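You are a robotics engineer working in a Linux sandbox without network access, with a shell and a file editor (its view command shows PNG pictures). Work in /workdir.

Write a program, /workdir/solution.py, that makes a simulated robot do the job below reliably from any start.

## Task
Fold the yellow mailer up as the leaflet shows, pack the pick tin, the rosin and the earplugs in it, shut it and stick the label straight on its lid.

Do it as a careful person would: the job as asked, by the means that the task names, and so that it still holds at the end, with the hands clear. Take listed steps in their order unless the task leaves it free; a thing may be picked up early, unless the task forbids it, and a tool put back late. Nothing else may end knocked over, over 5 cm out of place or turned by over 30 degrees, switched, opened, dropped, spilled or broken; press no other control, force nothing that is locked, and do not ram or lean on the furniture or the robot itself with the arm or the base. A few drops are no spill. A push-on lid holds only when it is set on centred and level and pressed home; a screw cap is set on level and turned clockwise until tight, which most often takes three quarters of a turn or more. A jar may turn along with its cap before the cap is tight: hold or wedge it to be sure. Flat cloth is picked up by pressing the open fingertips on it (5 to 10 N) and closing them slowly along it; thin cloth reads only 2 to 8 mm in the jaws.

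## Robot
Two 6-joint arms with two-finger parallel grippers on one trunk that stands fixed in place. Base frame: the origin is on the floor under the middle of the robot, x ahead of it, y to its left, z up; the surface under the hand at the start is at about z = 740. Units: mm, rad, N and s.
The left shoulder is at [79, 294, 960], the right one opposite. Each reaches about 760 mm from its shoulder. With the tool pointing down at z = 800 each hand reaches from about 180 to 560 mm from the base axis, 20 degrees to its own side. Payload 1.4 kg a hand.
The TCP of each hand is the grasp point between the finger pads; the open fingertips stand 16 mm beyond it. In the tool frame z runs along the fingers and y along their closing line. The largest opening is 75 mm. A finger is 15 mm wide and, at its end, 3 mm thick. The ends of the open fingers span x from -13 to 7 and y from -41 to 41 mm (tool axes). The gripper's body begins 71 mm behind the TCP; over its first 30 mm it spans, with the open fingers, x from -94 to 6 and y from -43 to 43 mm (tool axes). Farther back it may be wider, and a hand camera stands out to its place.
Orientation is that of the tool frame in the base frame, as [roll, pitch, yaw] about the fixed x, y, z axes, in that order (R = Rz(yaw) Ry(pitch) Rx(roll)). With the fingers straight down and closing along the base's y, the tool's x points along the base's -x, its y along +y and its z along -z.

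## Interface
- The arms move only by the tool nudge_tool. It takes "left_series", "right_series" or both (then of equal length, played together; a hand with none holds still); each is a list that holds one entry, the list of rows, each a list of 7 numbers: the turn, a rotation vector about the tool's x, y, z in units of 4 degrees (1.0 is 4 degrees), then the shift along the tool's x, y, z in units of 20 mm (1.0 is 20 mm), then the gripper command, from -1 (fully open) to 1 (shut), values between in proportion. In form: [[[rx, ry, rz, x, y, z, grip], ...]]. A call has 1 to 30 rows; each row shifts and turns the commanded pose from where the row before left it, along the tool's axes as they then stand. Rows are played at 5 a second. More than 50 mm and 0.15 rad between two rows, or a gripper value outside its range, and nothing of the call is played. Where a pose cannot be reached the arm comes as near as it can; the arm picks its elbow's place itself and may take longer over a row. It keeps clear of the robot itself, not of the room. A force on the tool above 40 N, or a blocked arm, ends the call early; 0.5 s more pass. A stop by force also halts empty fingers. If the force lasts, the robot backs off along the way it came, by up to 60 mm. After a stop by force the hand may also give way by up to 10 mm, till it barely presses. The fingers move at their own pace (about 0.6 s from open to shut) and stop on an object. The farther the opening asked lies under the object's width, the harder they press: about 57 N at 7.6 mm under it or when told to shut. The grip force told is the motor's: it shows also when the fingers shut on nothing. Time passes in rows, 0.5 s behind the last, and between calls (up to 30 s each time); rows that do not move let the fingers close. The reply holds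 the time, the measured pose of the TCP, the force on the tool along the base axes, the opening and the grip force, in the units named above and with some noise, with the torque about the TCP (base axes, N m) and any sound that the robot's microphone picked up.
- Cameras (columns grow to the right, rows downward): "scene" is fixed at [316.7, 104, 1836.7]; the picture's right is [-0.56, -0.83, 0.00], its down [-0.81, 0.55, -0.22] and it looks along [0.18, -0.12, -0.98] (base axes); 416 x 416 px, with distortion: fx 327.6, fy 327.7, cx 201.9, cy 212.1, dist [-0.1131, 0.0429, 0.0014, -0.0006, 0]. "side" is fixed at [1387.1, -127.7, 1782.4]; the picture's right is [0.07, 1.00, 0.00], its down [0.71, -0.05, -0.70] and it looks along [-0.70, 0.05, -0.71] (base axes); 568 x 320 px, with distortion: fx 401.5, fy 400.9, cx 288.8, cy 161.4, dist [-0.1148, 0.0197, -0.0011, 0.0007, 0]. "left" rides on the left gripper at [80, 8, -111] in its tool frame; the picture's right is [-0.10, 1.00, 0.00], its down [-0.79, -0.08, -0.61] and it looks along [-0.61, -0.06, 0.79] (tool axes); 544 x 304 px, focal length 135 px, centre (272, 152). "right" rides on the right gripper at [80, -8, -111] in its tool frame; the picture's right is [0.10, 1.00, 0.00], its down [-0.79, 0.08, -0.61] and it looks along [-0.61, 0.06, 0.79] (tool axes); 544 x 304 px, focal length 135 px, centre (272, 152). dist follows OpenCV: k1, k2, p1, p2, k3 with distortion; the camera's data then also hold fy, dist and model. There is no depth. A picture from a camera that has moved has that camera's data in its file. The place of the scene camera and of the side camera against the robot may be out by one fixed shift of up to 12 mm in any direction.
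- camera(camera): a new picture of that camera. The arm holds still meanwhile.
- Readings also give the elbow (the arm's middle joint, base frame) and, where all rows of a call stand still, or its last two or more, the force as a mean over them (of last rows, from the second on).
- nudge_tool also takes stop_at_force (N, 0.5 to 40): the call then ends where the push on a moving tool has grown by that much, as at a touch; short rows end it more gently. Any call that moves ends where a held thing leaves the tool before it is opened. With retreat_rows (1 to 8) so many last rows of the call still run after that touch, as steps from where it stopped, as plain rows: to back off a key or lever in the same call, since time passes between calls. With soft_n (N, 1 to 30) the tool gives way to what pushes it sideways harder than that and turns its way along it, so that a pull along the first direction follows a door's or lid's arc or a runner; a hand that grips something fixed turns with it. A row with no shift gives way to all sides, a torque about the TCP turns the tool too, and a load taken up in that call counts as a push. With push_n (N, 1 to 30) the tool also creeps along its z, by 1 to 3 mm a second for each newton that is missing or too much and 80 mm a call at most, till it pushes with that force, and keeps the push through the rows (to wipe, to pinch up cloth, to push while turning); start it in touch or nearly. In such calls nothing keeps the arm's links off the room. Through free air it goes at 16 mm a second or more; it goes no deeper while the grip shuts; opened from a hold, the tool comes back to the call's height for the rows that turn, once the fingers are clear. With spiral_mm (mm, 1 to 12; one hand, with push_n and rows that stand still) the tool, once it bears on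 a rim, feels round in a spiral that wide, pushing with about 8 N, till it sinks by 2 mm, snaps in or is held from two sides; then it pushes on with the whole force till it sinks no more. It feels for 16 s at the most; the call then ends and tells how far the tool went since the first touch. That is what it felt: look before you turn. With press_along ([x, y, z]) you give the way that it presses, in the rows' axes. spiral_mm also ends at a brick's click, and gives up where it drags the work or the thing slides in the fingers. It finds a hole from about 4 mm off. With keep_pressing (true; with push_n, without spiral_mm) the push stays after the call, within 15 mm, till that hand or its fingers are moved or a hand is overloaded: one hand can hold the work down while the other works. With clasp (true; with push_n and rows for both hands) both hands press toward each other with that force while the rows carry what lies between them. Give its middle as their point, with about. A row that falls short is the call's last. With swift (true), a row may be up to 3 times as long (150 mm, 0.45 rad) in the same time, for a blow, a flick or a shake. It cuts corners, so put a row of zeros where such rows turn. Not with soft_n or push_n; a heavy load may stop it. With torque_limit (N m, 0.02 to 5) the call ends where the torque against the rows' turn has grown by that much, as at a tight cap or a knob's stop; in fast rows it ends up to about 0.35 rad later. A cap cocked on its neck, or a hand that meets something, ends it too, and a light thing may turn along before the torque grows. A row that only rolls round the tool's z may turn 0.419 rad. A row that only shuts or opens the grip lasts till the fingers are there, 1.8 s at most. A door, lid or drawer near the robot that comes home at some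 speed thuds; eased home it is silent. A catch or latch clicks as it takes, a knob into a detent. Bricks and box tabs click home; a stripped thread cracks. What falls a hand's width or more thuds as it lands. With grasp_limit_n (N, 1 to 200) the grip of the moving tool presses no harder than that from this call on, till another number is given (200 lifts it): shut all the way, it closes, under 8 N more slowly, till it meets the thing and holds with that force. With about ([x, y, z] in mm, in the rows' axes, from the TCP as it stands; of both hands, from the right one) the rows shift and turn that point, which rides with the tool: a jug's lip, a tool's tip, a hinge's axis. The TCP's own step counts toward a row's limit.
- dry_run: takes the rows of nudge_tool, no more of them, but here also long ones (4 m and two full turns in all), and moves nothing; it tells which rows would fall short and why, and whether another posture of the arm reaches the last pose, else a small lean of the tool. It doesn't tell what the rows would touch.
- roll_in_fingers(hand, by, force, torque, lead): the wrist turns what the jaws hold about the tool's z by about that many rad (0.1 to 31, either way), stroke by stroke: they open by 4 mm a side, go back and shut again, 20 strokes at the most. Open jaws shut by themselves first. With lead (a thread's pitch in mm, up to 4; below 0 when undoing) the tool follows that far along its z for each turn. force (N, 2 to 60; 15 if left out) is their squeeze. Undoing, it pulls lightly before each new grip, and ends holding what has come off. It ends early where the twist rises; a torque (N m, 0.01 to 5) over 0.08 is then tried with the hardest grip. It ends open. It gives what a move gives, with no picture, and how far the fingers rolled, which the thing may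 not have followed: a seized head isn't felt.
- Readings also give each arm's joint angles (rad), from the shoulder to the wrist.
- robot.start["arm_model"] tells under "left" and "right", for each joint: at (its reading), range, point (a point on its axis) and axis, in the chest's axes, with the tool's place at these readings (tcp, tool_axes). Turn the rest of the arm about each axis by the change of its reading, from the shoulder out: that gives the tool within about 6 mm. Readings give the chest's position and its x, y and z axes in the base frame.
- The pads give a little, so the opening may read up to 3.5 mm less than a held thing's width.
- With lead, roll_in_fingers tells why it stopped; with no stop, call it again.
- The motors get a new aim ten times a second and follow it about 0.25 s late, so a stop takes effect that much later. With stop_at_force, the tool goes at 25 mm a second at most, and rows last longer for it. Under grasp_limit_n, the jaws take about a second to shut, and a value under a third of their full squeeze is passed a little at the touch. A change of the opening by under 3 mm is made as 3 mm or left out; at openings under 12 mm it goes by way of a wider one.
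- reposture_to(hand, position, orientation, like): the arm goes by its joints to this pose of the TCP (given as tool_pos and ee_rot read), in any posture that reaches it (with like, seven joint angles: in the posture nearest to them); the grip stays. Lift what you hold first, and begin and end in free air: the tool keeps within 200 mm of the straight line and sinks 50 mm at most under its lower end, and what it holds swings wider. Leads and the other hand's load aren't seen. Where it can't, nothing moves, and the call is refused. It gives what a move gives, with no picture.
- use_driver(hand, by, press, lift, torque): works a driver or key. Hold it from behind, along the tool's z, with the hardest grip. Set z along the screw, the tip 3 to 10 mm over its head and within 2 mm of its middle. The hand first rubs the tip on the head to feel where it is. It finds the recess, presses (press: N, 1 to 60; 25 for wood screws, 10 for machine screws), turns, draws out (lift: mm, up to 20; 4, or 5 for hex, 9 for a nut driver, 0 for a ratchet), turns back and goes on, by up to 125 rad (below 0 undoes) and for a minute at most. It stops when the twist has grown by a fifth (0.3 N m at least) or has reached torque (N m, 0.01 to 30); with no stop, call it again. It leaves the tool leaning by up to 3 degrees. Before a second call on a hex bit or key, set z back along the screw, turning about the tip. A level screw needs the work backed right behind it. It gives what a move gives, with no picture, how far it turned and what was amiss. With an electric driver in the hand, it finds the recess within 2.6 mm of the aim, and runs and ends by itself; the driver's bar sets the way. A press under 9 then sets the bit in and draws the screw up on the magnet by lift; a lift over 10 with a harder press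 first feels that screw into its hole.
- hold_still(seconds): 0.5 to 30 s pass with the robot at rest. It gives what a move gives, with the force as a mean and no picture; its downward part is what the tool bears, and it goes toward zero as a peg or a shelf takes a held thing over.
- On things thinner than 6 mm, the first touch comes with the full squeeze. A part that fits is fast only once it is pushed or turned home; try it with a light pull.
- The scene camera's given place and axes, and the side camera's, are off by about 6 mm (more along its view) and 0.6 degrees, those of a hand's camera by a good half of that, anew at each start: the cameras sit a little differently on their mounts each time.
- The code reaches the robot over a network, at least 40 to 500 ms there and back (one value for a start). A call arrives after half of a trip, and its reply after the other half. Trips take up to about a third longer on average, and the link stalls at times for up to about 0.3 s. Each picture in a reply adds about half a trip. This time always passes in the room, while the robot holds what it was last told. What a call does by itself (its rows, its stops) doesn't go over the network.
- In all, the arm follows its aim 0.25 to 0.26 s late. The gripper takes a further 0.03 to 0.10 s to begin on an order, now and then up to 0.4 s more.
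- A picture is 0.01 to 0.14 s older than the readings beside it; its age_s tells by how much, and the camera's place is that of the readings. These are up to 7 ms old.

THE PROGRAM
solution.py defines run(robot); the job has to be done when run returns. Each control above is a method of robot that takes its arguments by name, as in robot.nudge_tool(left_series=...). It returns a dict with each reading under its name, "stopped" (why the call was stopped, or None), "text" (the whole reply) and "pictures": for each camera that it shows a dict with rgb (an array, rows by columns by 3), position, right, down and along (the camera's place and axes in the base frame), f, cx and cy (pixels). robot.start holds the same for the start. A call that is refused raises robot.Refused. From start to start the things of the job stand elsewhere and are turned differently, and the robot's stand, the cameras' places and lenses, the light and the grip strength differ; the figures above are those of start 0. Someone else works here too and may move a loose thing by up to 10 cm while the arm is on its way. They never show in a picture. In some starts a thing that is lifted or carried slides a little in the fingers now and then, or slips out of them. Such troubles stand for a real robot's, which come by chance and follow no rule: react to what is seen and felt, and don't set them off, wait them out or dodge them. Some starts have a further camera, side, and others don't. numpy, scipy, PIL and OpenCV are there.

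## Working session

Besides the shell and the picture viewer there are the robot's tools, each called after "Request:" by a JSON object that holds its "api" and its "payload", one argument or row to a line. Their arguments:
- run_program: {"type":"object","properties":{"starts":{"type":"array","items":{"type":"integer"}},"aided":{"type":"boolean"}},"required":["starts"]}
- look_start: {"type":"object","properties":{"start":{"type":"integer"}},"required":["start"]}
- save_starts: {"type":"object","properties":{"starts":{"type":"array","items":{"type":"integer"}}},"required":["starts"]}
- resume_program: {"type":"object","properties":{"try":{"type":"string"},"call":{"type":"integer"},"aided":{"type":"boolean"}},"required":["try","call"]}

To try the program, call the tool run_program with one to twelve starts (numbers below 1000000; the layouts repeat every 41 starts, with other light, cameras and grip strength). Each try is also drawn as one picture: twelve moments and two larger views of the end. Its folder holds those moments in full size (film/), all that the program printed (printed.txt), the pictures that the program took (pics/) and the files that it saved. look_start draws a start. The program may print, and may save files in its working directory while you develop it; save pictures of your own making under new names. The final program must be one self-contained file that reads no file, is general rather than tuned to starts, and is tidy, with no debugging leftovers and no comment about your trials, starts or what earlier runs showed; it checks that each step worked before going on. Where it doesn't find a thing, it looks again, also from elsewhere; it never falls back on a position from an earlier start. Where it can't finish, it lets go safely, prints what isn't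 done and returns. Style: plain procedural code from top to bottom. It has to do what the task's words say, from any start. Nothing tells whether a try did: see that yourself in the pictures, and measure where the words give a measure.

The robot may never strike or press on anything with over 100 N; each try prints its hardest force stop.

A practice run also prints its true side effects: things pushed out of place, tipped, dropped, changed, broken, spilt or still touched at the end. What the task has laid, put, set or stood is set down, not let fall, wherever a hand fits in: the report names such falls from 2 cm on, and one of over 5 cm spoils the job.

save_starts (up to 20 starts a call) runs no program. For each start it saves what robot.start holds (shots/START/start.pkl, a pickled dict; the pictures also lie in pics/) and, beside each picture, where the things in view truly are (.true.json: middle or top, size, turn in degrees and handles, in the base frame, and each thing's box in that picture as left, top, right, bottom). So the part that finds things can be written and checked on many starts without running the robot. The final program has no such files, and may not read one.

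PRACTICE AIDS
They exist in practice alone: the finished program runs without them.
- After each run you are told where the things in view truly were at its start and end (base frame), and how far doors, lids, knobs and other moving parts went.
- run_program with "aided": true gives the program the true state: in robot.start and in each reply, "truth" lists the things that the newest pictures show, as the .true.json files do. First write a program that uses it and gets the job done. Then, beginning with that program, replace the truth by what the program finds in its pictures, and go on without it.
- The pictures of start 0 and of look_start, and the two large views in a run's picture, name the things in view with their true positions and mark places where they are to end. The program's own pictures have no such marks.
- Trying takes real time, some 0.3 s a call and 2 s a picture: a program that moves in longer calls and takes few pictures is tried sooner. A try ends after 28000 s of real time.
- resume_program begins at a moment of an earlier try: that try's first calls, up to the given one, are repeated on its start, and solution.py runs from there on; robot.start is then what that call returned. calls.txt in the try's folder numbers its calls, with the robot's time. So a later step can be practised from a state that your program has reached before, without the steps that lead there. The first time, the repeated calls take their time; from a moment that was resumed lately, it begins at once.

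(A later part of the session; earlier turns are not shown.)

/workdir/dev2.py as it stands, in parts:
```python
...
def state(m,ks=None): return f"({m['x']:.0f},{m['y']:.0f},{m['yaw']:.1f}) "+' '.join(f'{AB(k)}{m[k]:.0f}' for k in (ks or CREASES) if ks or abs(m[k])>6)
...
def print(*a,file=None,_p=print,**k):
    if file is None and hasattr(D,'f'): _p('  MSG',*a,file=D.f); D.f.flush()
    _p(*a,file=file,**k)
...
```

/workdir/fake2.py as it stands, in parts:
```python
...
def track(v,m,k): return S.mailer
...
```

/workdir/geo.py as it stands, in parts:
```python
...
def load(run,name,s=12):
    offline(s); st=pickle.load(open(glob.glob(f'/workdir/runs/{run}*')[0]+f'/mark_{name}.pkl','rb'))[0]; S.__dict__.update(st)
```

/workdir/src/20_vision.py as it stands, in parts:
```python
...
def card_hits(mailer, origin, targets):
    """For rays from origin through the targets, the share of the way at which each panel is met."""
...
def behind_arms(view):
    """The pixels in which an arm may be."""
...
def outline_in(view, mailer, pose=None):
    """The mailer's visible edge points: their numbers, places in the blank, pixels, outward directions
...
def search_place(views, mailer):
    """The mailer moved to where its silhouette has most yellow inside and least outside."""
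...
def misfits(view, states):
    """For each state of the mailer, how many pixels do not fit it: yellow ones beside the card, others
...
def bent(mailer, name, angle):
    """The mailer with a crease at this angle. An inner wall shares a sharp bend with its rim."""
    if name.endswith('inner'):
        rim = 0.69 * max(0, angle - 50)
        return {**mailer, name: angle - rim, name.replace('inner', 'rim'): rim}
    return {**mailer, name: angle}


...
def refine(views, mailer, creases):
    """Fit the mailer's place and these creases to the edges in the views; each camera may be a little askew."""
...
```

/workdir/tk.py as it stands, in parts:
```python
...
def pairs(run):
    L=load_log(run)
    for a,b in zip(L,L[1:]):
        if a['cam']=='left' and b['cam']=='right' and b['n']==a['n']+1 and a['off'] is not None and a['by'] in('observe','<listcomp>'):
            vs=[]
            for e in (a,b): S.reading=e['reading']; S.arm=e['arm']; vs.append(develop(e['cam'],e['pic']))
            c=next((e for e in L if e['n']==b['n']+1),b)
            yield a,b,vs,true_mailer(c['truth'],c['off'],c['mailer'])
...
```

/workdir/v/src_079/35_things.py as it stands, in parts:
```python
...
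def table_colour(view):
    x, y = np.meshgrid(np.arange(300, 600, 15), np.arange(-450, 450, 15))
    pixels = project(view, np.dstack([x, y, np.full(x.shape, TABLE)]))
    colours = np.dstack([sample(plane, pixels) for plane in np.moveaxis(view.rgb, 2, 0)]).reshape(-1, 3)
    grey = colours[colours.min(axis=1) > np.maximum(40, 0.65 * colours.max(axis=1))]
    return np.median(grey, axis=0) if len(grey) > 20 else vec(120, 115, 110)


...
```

View /workdir/v/m.png

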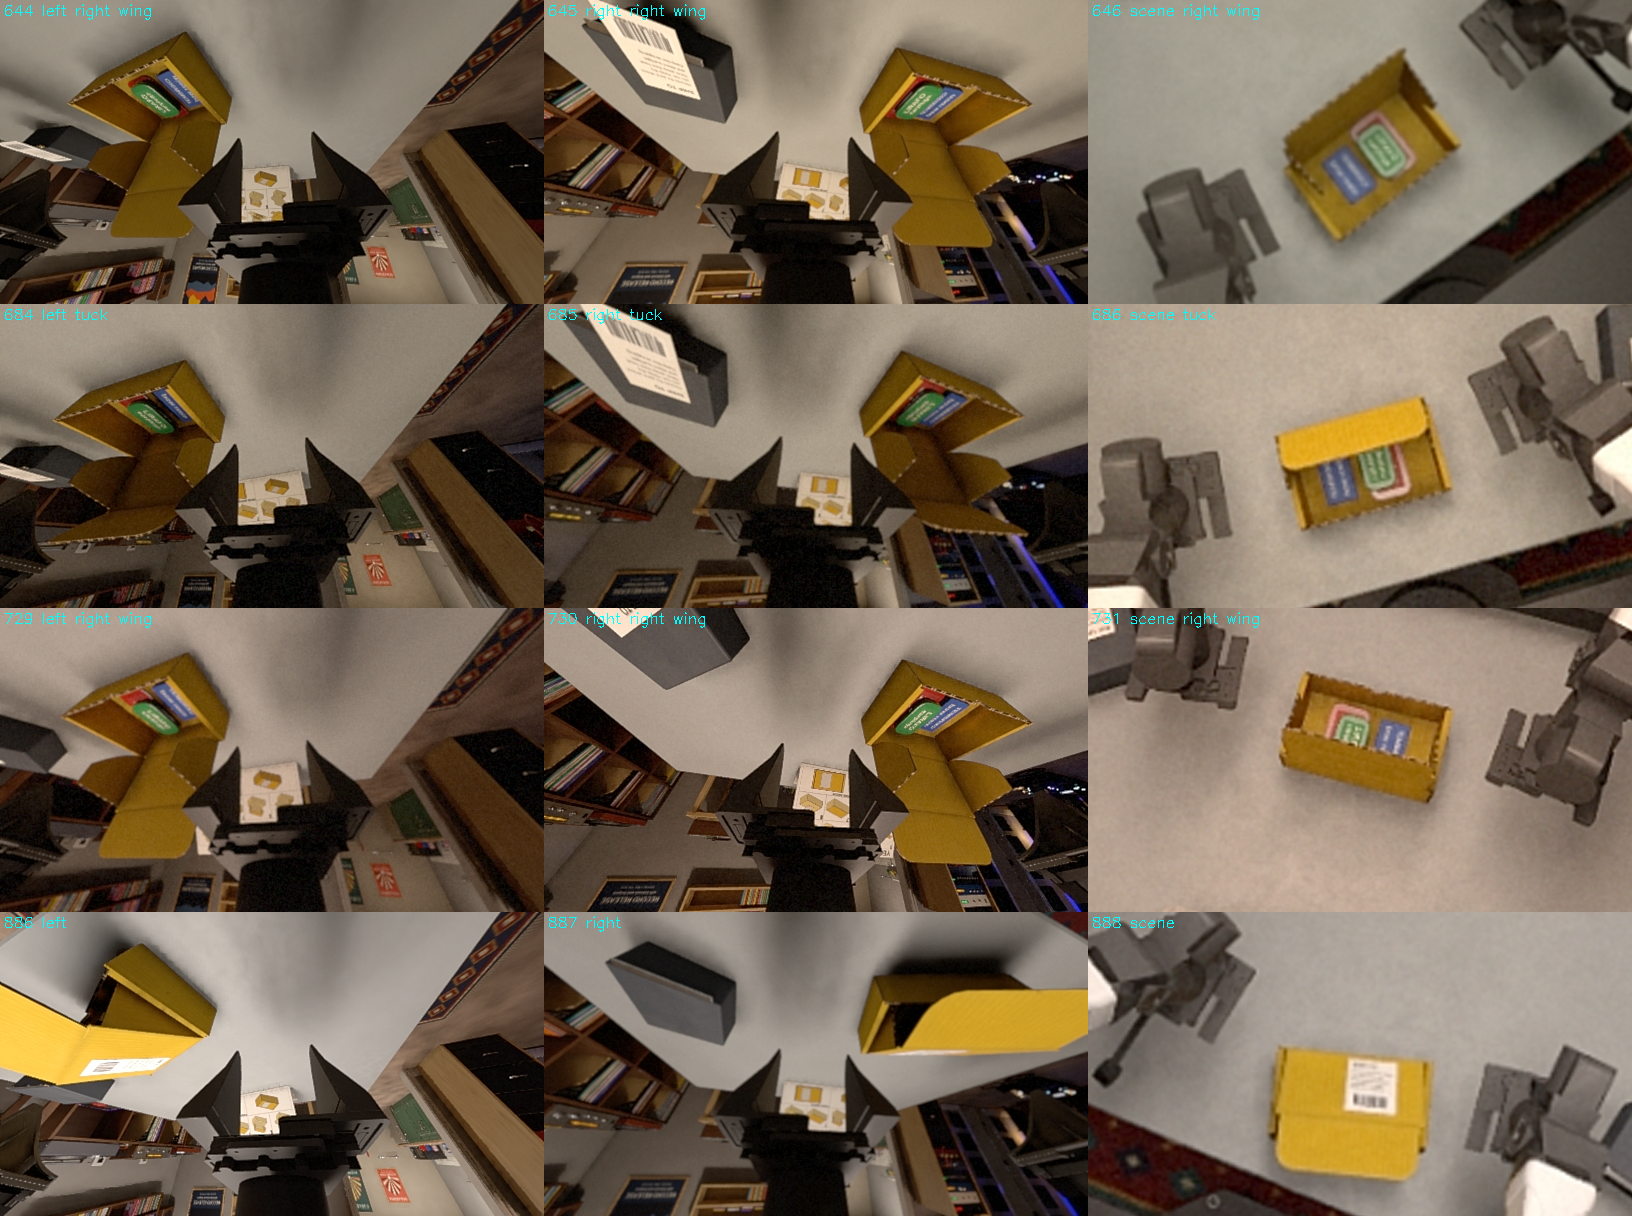

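```bash
cd /workdir && cat > t.py <<'EOF'
exec(open('/workdir/tk.py').read().split("if sys.argv[0].endswith('tk.py')")[0])
for run,n,k in (('081_start0',644,'right wing'),('081_start18',684,'tuck')):
  for a,b,vs,m in pairs(run):
    if a['n']==n:
        st=[bent(m,k,x) for x in range(0,111,12)]
        for v in vs: print(run,v.camera,misfits(v,st),file=sys.stdout)
        p=search_place(vs,a['mailer']); print(state(a['mailer'],[k]),state(p,[k]),state(refine(vs,p,()),[k]),state(track(vs,a['mailer'],[k]),[k]),state(m,[k]),file=sys.stdout)
        Ts=[]
        for v,e in zip(vs,(a,b)):
            im=(255*(e['pic']['rgb']/255)**.75).astype('u1'); im[~v.free]//=3; im[v.yellow]=(255,255,0); im[v.yellow&(v.bright<=30)]=(255,0,255)
            for w in outline_in(v,m)[2]: cv2.circle(im,(int(w[0]+.5),int(w[1]+.5)),0,(0,0,255))
            Ts.append(im)
        D.__dict__.setdefault('rows',[]).append(np.hstack(Ts))
cv2.imwrite('v/m.png',np.vstack(D.rows)[...,::-1])
EOF
python t.py
```

```text
081_start0 left [ 495.2  722.   956.  1134.  1291.4 1401.8 1482.1 1509.1 1501.9 1349.1]
081_start0 right [847.  847.  859.  838.2 700.2 610.7 573.5 472.6 466.4 530.1]
(394,-6,3.3) RW88 (394,-6,4.8) RW88 (391,-5,3.0) RW88 (391,-6,3.0) RW0 (392,-6,2.3) RW91
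081_start18 left [3312.9 3459.8 3241.  2617.7 2205.6 1615.6  894.1  894.4  894.4  894.4]
081_start18 right [2917.7 3109.4 3415.6 3687.2 3518.2 2964.5 2383.3 2406.3 2369.1 2357.3]
(385,15,-0.7) tuck50 (385,15,-0.7) tuck50 (384,14,-1.3) tuck50 (384,14,-1.4) tuck116 (385,14,-1.7) tuck46
```

View /workdir/v/m.png

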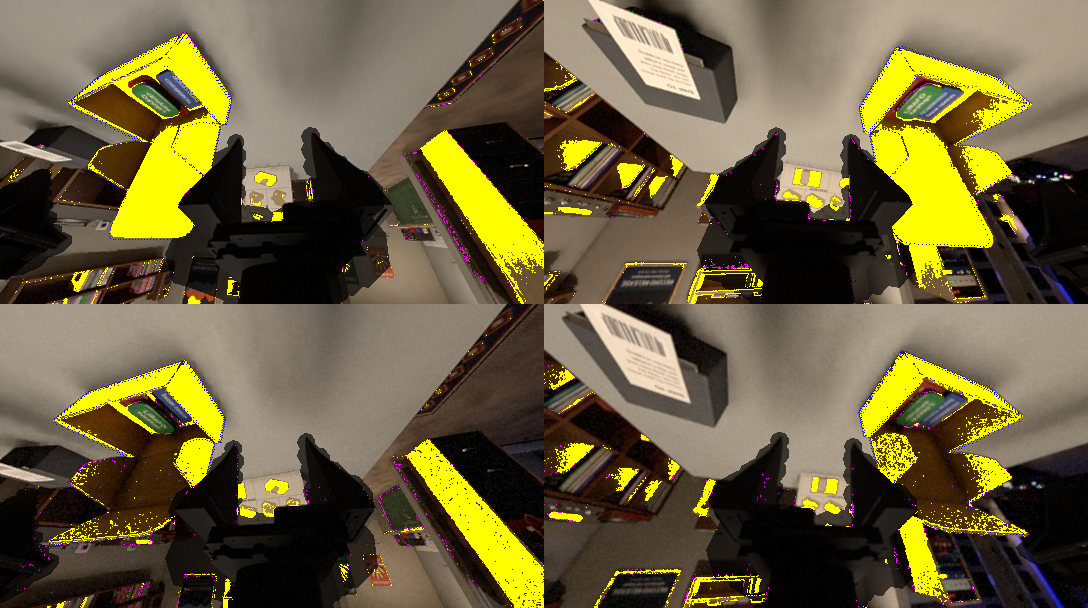

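```bash
cd /workdir && cat > t.py <<'EOF'
exec(open('/workdir/tk.py').read().split("if sys.argv[0].endswith('tk.py')")[0])
R=[]
for run in sorted(glob.glob('runs/081_*')):
  run=os.path.basename(run)
  for i,(a,b,vs,m) in enumerate(pairs(run)):
    if i%2 or 'lid' in a['tag']: continue
    for v in vs:
        r,c=np.mgrid[0:304:2,0:544:2]; rays=np.column_stack([(np.column_stack([c.ravel(),r.ravel()])-v.centre)/v.focus,np.ones(r.size)])
        on=np.isfinite(card_hits(m,v.place,v.place+rays@v.axes.T).min(0)).reshape(r.shape).astype('u1')
        S.reading=(a if v.camera=='left' else b)['reading']; free=~behind_arms(v)[::2,::2]
        inn=(cv2.erode(on,np.ones((5,5)))>0)&free; out=(cv2.dilate(on,np.ones((5,5)))==0)&(cv2.dilate(on,np.ones((31,31)))>0)&free
        px=cv2.blur(v.rgb,(3,3))[::2,::2]; R.append((run,a['n'],v.camera,table_colour(v),px[inn],px[out]))
pickle.dump(R,open('v/col.pkl','wb'))
H=[]
for lo,hi in ((12,30),(30,55),(55,100),(100,256)):
  row=[]
  for norm in (0,1):
    im=np.zeros((300,300,3))
    for k,ch in ((4,1),(5,0)):
        P_=np.vstack([np.column_stack([x[k]/((x[3]/x[3].mean()) if norm else 1),x[k][:,0]]) for x in R]); P_=P_[(P_[:,3]>lo)&(P_[:,3]<=hi)]
        h=np.histogram2d(P_[:,2]/P_[:,0].clip(1),P_[:,1]/P_[:,0].clip(1),300,[[0,1.2],[0,1.2]])[0]; im[...,2-ch]=np.log1p(cv2.GaussianBlur(h,(0,0),1))*55
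    im=im.clip(0,255).astype('u1'); im[::50]=90; im[:,::50]=90; cv2.putText(im,f'{lo}-{hi} n{norm} x=g/r y=b/r',(3,290),0,.5,(255,255,255)); row.append(im)
  H.append(np.vstack(row))
cv2.imwrite('v/m.png',np.hstack(H))
print(np.percentile([x[3][1]/x[3][0] for x in R],[0,10,50,90,100])*100,np.percentile([x[3][2]/x[3][0] for x in R],[0,10,50,90,100])*100,file=sys.stdout)
EOF
python t.py
```

```text
[83.9 86.7 89.4 93.7 95.3] [72.9 74.3 77.1 86.4 89. ]
```

View /workdir/v/m.png

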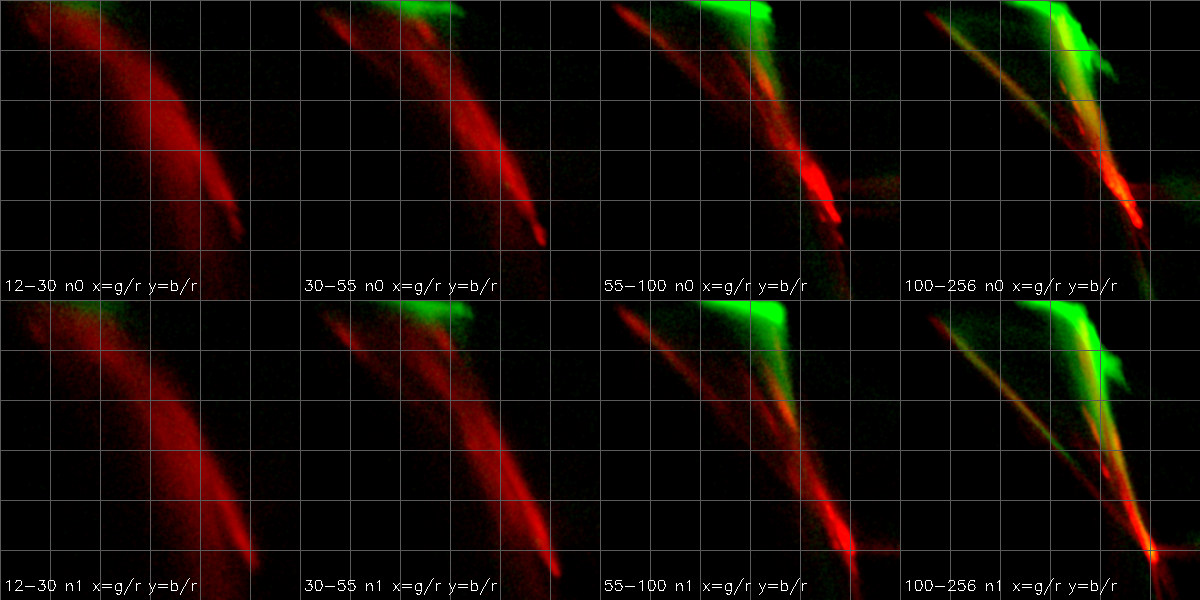

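```bash
cd /workdir && cat > t.py <<'EOF'
import pickle,numpy as np
R=pickle.load(open('v/col.pkl','rb'))
def old(r,g,b): br=(r+g)/2; return (br-b>.5*br+5)&(g>.55*r)&(g<1.1*r)
def mk(a,k,c,lo): return lambda r,g,b:(b<g*(a+(r+g)/2/k)+c)&(g>lo*r)&(g<1.1*r)&(g>7)
for nm,f in [('old',old)]+[(p,mk(*p)) for p in [(.18,900,0,.33),(.2,700,0,.33),(.25,900,0,.33),(.25,700,-1,.33),(.2,500,0,.33),(.3,900,-2,.33),(.2,700,0,.4),(.15,500,0,.33)]]:
    tp=np.array([f(*x[4][(x[4][:,0]>20)&(x[4][:,2]<x[4][:,1])&(x[4][:,1]<x[4][:,0])].T).mean() for x in R]); fp=np.array([f(*x[5].T).mean() for x in R])
    print(nm,'tp',np.round(np.percentile(tp,[0,2,10,50]),2),R[tp.argmin()][:3],'fp',np.round(np.percentile(fp,[50,90,98,100]),3))
for run in sorted({x[0] for x in R}):
    print(run,[ (c,np.round(np.median(np.vstack([x[4] for x in R if x[0]==run and x[2]==c][:3]),0)).astype(int).tolist()) for c in('left','right')])
EOF
python t.py
```

```text
old tp [0.33 0.41 0.77 0.98] ('081_start10', 748, 'left') fp [0.012 0.036 0.043 0.058]
(0.18, 900, 0, 0.33) tp [0.69 0.86 0.91 0.97] ('081_start2', 648, 'left') fp [0.005 0.012 0.019 0.029]
(0.2, 700, 0, 0.33) tp [0.72 0.87 0.92 0.98] ('081_start2', 648, 'left') fp [0.007 0.015 0.028 0.04 ]
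(0.25, 900, 0, 0.33) tp [0.73 0.88 0.93 0.98] ('081_start2', 648, 'left') fp [0.008 0.016 0.039 0.053]
(0.25, 700, -1, 0.33) tp [0.74 0.88 0.93 0.99] ('081_start2', 648, 'left') fp [0.007 0.015 0.03  0.041]
(0.2, 500, 0, 0.33) tp [0.74 0.88 0.93 0.99] ('081_start2', 648, 'left') fp [0.009 0.017 0.035 0.047]
(0.3, 900, -2, 0.33) tp [0.74 0.87 0.93 0.99] ('081_start2', 648, 'left') fp [0.007 0.015 0.028 0.038]
(0.2, 700, 0, 0.4) tp [0.63 0.81 0.92 0.98] ('081_start2', 648, 'left') fp [0.006 0.014 0.027 0.039]
(0.15, 500, 0, 0.33) tp [0.71 0.87 0.93 0.98] ('081_start2', 648, 'left') fp [0.007 0.014 0.02  0.03 ]
081_start0 [('left', [180, 130, 29]), ('right', [202, 141, 30])]
081_start1 [('left', [187, 128, 28]), ('right', [213, 149, 34])]
081_start10 [('left', [190, 129, 30]), ('right', [185, 127, 30])]
081_start12 [('left', [226, 157, 39]), ('right', [222, 156, 40])]
081_start14 [('left', [197, 148, 41]), ('right', [199, 145, 39])]
081_start18 [('left', [191, 135, 30]), ('right', [185, 130, 27])]
081_start2 [('left', [193, 135, 31]), ('right', [225, 155, 38])]
081_start26 [('left', [245, 174, 47]), ('right', [241, 170, 44])]
081_start3 [('left', [246, 184, 58]), ('right', [175, 128, 34])]
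081_start5 [('left', [177, 126, 30]), ('right', [183, 121, 27])]
081_start7 [('left', [253, 183, 49]), ('right', [239, 170, 44])]
```

```bash
cd /workdir; ls; wc -l src/*.py
```

```text
__pycache__
a.txt
b.txt
build.py
cal1.pkl
cal1.py
cal2.py
cal3.py
cam.py
chk.py
dev.py
dev2.py
devlib.py
ed.py
fake.py
fake2.py
fit0.py
fk.sh
geo.py
hv.py
kin.py
lag.py
lib.py
maps.py
mont.py
o.sh
o2.py
ov.py
pics
reach.py
runs
shots
show.py
sim.py
solution.py
src
start0
t.py
tk.py
tkv.py
top.py
tr.py
truth.py
v
zoom.py
  333 src/10_motion.py
  405 src/20_vision.py
  123 src/25_paths.py
   52 src/30_survey.py
   74 src/35_things.py
   61 src/38_observe.py
  407 src/40_fold.py
  109 src/50_pack.py
   74 src/60_lid.py
   55 src/70_label.py
   65 src/90_run.py
 1758 total
```

```bash
cd /workdir; cat src/00*.py src/10_motion.py
```

```text
"""Fold the mailer, pack it, shut it and label it.

Lengths are in mm, forces in N, angles of poses and creases in degrees.
"""
import contextlib
import itertools
import re
from collections import namedtuple
from types import SimpleNamespace

import cv2
import numpy as np
from scipy.ndimage import map_coordinates
from scipy.sparse.csgraph import dijkstra
from scipy.spatial.distance import cdist
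from scipy.spatial.transform import Rotation

HANDS = ('left', 'right')
SIDE = {'left': 1, 'right': -1}
OTHER = {'left': 'right', 'right': 'left'}
TABLE = 740.0
UP = np.array([0.0, 0.0, 1.0])

S = SimpleNamespace()  # the robot and all that is known so far


class Mishap(Exception):
    """A move did not go as planned; its step may be tried again."""


class GiveUp(Exception):
    """A step of the job cannot be done."""


# ---------------------------------------------------------------- geometry

def turn(axis, rad):
    x, y, z = axis
    k = np.array([[0, -z, y], [z, 0, -x], [-y, x, 0]])
    return np.eye(3) + np.sin(rad) * k + (1 - np.cos(rad)) * k @ k


def rot_x(deg):
    return turn((1, 0, 0), np.radians(deg))


def rot_y(deg):
    return turn((0, 1, 0), np.radians(deg))


def rot_z(deg):
    return turn((0, 0, 1), np.radians(deg))


def from_vector(vector):
    size = np.linalg.norm(vector)
    return turn(vector / size, size) if size > 1e-12 else np.eye(3)


def to_vector(rot):
    return Rotation.from_matrix(rot).as_rotvec()


def vec(*values):
    return np.array(values, float)


def unit(vector):
    return vector / np.linalg.norm(vector, axis=-1, keepdims=True).clip(1e-9)


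def cos(deg):
    return np.cos(np.radians(deg))


def sin(deg):
    return np.sin(np.radians(deg))


def wrap(deg, period=360):
    return (deg + period / 2) % period - period / 2


def tool(yaw=0, tilt=0, roll=0, spin=0):
    """Tool pointing down, its fingers tilted ahead and rolled to the left, all turned by yaw."""
    return rot_z(yaw) @ rot_x(roll) @ rot_y(-tilt) @ np.diag([-1.0, 1, -1]) @ rot_z(spin)


# ---------------------------------------------------------------- arms

JOINTS = [0, 1, 3, 4, 5, 6]                         # the readings that belong to real joints
STIFFNESS = vec(80, 80, 80, 10, 10, 10)             # N m / rad
STICTION = vec(4.5, 14, 11, 7, 7.5, 7) / 1000       # rad by which a joint trails its aim
TIP = vec(0, 0, 14)                                 # end of the shut fingers in the tool frame
EYE, GAZE = vec(80, 0, -111), vec(-0.61, 0, 0.79)   # place and axis of the hand's camera in the tool frame
OPEN, SHUT = 75, 0
SLACK = 15                                          # degrees that the tool may be off where a joint is at its end
POSTURES = vec(0.5, 0.7, 1.4, 0.7, 1.57, 1.2), vec(0.5, 0.7, 1.4, 0.7, 1.57, -1.2)

Way = namedtuple('Way', 'point rot force tip jaws', defaults=((0, 0, 0), TIP, None))
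Box = namedtuple('Box', 'middle yaw size')
STAND = Box(vec(0, 0, 825), 0, (320, 900, 50))      # the plate that carries the arms


def read_arm(hand):
    model = S.reading['arm_model'][hand]
    chest = np.array(S.reading['chest position'])
    return SimpleNamespace(
        at=np.array(model['at'])[JOINTS], limits=np.array(model['range'])[JOINTS],
        points=np.array(model['point'])[JOINTS] + chest, axes=unit(np.array(model['axis'])[JOINTS]),
        tcp=np.array(model['tcp']) + chest, rot=Rotation.from_matrix(np.array(model['tool_axes']).T).as_matrix(),
        offset=np.zeros(6), mount=np.zeros(6), opening=OPEN, load=[], holding=None)


def forward(hand, q):
    """Place, orientation and Jacobian of the TCP."""
    arm = S.arm[hand]
    rot, shift, points, axes = np.eye(3), np.zeros(3), [], []
    for point, axis, angle in zip(arm.points, arm.axes, q - arm.at):
        points.append(rot @ point + shift)
        axes.append(rot @ axis)
        rot = rot @ turn(axis, angle)
        shift = points[-1] - rot @ point
    tcp = rot @ arm.tcp + shift
    return tcp, rot @ arm.rot, np.vstack([np.cross(axes, tcp - points).T, np.transpose(axes)])


def joint_range(hand):
    arm = S.arm[hand]
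    return (arm.limits + arm.offset[:, None] + [0.03, -0.03]).T


def clear_of_stand(way):
    """The way with the tool leaning ahead as far as its camera needs to keep off the robot's stand."""
    lever = way.rot @ (EYE - way.tip)
    eye = way.point + lever
    lack = STAND.size[0] / 2 + 36 - max(0, eye[2] - 885) - eye[0]
    return way._replace(rot=rot_y(np.degrees(max(lack, 0) / max(lever[2], 60))) @ way.rot)


def joints_for(hand, way, near=None, slack=SLACK):
    """Joint angles that put the tip at its point, with the tool turned as asked or at most slack degrees
    otherwise; None where there are none."""
    low, high = joint_range(hand)
    way, best = clear_of_stand(way), (slack, None)
    for q in (S.arm[hand].goal if near is None else near, *POSTURES):
        for count in range(40):
            tcp, rot, jacobian = forward(hand, q)
            miss, twist = way.point - tcp - rot @ way.tip, to_vector(way.rot @ rot.T)
            weight, damping = (200, 25) if count < 8 else (25, 500)
            jacobian = np.vstack([jacobian[:3] + np.cross(jacobian[3:].T, rot @ way.tip).T, weight * jacobian[3:]])
            for _ in range(2):
                change = np.linalg.solve(jacobian.T @ jacobian + damping * np.eye(6),
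                                         jacobian.T @ np.r_[miss, weight * twist])
                jacobian[:, ((q <= low) & (change < 0)) | ((q >= high) & (change > 0))] = 0
            if np.abs(change).max() < 2e-4 and (count > 8 or np.linalg.norm(twist) < 1e-3):
                break
            q = np.clip(q + change * min(1, 0.4 / np.abs(change).max()), low, high)
        askew = np.degrees(np.linalg.norm(twist))
        if np.linalg.norm(miss) < 1.5 and askew < best[0]:
            best = askew, q
            if near is not None or askew < 1:
                break
    return best[1]


def read_joints(hand):
    return np.array(S.reading[hand + '_joint angles'])[JOINTS]


def read_pose(hand):
    return (np.array(S.reading[hand + '_tool_pos']),
            Rotation.from_euler('xyz', S.reading[hand + '_ee_rot']).as_matrix())


def where(hand, tip=TIP):
    """Where a point of the tool really is, and how the tool is turned."""
    tcp, rot, _ = forward(hand, read_joints(hand) + S.arm[hand].offset)
    return Way(tcp + rot @ tip, rot, tip=tip)


def felt(hand):
    return np.array(S.reading.get(hand + '_mean force', S.reading[hand + '_contact_force']))


def opening(hand):
    return S.reading[hand + '_opening']


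def take_over(hand):
    """Plan on from where the arm has come to rest."""
    arm = S.arm[hand]
    arm.aim, arm.goal = read_pose(hand), read_joints(hand) + arm.offset
    arm.force, arm.drift = np.zeros(3), np.zeros(6)


def motor_aim(hand, motors):
    arm = S.arm[hand]
    return *forward(hand, np.clip(motors, *(arm.limits + [0.005, -0.005]).T))[:2], arm.opening


def aim_for(hand, q, force, tip):
    """The pose to command so that the soft arm rests at q while its tip pushes with this force."""
    arm = S.arm[hand]
    arm.drift = np.clip(arm.drift + (q - arm.goal) / 0.004, -1, 1)
    arm.goal, arm.force = q, force
    _, rot, jacobian = forward(hand, q)
    torque = (jacobian[:3].T @ force + jacobian[3:].T @ np.cross(rot @ tip, force)) / 1000
    motors = q - arm.offset + torque / STIFFNESS + arm.drift * STICTION
    return motor_aim(hand, motors)


def plan(hand, ways, step):
    """Aims that lead the tip along straight lines through these ways."""
    arm, aims = S.arm[hand], []
    for way in ways:
        arm.opening = arm.opening if way.jaws is None else way.jaws
        tcp, rot, _ = forward(hand, arm.goal)
        point, force, swing = tcp + rot @ way.tip, arm.force, to_vector(rot.T @ way.rot)
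        rows = np.linalg.norm([way.point - point, swing, way.force - force], axis=1) / (step, 0.1, 4)
        rows = max(1, int(np.ceil(rows.max() - 0.02)))
        for share in np.arange(1, rows + 1) / rows:
            between = Way(point + share * (way.point - point), rot @ from_vector(share * swing), tip=way.tip)
            q = joints_for(hand, between, arm.goal)
            if q is None or np.abs(q - arm.goal).max() > 0.7:
                take_over(hand)
                raise Mishap(f'the {hand} hand cannot reach {np.round(between.point)}')
            aims.append(aim_for(hand, q, force + share * (way.force - force), way.tip))
    return aims


def in_steps(hand, aims):
    """These aims, with more in between where a row cannot go that far."""
    steps, (start, facing) = [], S.arm[hand].aim
    for tcp, rot, jaws in aims:
        swing = to_vector(facing.T @ rot)
        parts = int(max(np.linalg.norm(tcp - start) / 49, np.linalg.norm(swing) / 0.147)) + 1
        steps += [(start + share * (tcp - start), facing @ from_vector(share * swing), jaws)
                  for share in np.arange(1, parts + 1) / parts]
        start, facing = tcp, rot
    return steps


def row_to(hand, tcp, rot, jaws):
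    (start, facing), S.arm[hand].aim = S.arm[hand].aim, (tcp, rot)
    return [*(np.degrees(to_vector(facing.T @ rot)) / 4).tolist(), *(facing.T @ (tcp - start) / 20).tolist(),
            float(1 - 2 * jaws / OPEN)]


def play(aims, rest=0, **options):
    """Play the aims of one or both hands. Any stop takes the aims of both hands away,
    so a hand that holds something down is given its own back."""
    moving, trouble = list(aims), None
    while any(aims.values()) or rest:
        aims = {hand: in_steps(hand, aims[hand]) for hand in aims}
        count, rest = max(map(len, aims.values())) + rest, 0
        for hand, steps in aims.items():
            steps += (steps[-1:] or [(*S.arm[hand].aim, S.arm[hand].opening)]) * (count - len(steps))
        S.reading = S.robot.nudge_tool(**options, **{hand + '_series': [[row_to(hand, *aim) for aim in steps[:30]]]
                                                     for hand, steps in aims.items()})
        S.clicks += S.reading['text'].count('click')
        stop = S.reading['stopped']
        lost = re.search(r'row (\d+).*held thing left', stop or '')
        aims = {hand: steps[int(lost[1]) - 1 if lost else 30:] for hand, steps in aims.items()}
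        if stop:
            for hand in HANDS:
                aims.setdefault(hand, [] if trouble else [(*S.arm[hand].aim, S.arm[hand].opening)])
                S.arm[hand].aim = read_pose(hand)
        if not lost and (stop or 'out of reach' in S.reading['text']):
            for hand in HANDS if trouble else moving:
                take_over(hand)
            aims = {hand: aims[hand] for hand in aims if not trouble and hand not in moving}
            trouble, options = stop or 'a pose was out of reach', {}
    if trouble:
        raise Mishap(trouble)


def move(hand, *ways, step=30, rest=0, jaws=None, **options):
    """Lead the tip along straight lines, by step mm a row."""
    if jaws is not None:
        S.arm[hand].opening = jaws
    play({hand: plan(hand, ways, step)}, rest, **options)


def plan_swing(hand, ways):
    """Aims that turn all joints evenly from way to way."""
    arm, aims = S.arm[hand], []
    for way in ways:
        start, end = arm.goal, joints_for(hand, way)
        if end is None:
            take_over(hand)
            raise Mishap(f'the {hand} hand cannot reach {np.round(way.point)}')
        rows = int(np.linalg.norm((end - start) * vec(1.3, 1, 1, 1, 1, 1)) / 0.12) + 1
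        aims += [aim_for(hand, start + (end - start) * row / rows, np.zeros(3), TIP) for row in range(1, rows + 1)]
    return aims


def swing(hand, *ways, rest=0, jaws=None):
    """Go through free air."""
    if jaws is not None:
        S.arm[hand].opening = jaws
    play({hand: plan_swing(hand, ways)}, rest)


def settle(hand, within=1.5):
    """Take up what the joints' friction has left of the last move."""
    arm = S.arm[hand]
    for _ in range(3):
        miss = arm.goal - arm.offset - read_joints(hand)
        if np.linalg.norm(forward(hand, arm.goal)[0] - where(hand, np.zeros(3)).point) < within:
            return
        off = np.abs(miss) > 0.002
        onward = arm.drift * miss > 0
        drift = np.where(onward, arm.drift + miss / STICTION, 0.9 * np.sign(miss))
        arm.drift = np.where(off, drift, 0).clip(-2.5, 2.5)
        play({hand: [motor_aim(hand, arm.goal - arm.offset + arm.drift * STICTION)]}, rest=1)


def set_jaws(hand, width, rest=3, **options):
    S.arm[hand].opening = width
    play({hand: []}, rest, **options)


def wait(seconds):
    S.reading = S.robot.hold_still(seconds=seconds)


def begin(robot):
    S.robot, S.reading = robot, robot.start
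    S.arm = {hand: read_arm(hand) for hand in HANDS}
    S.things, S.clicks, S.latched = {'stand': STAND}, 0, []
    for hand in HANDS:
        take_over(hand)cat: 'src/00*.py': No such file or directory
```

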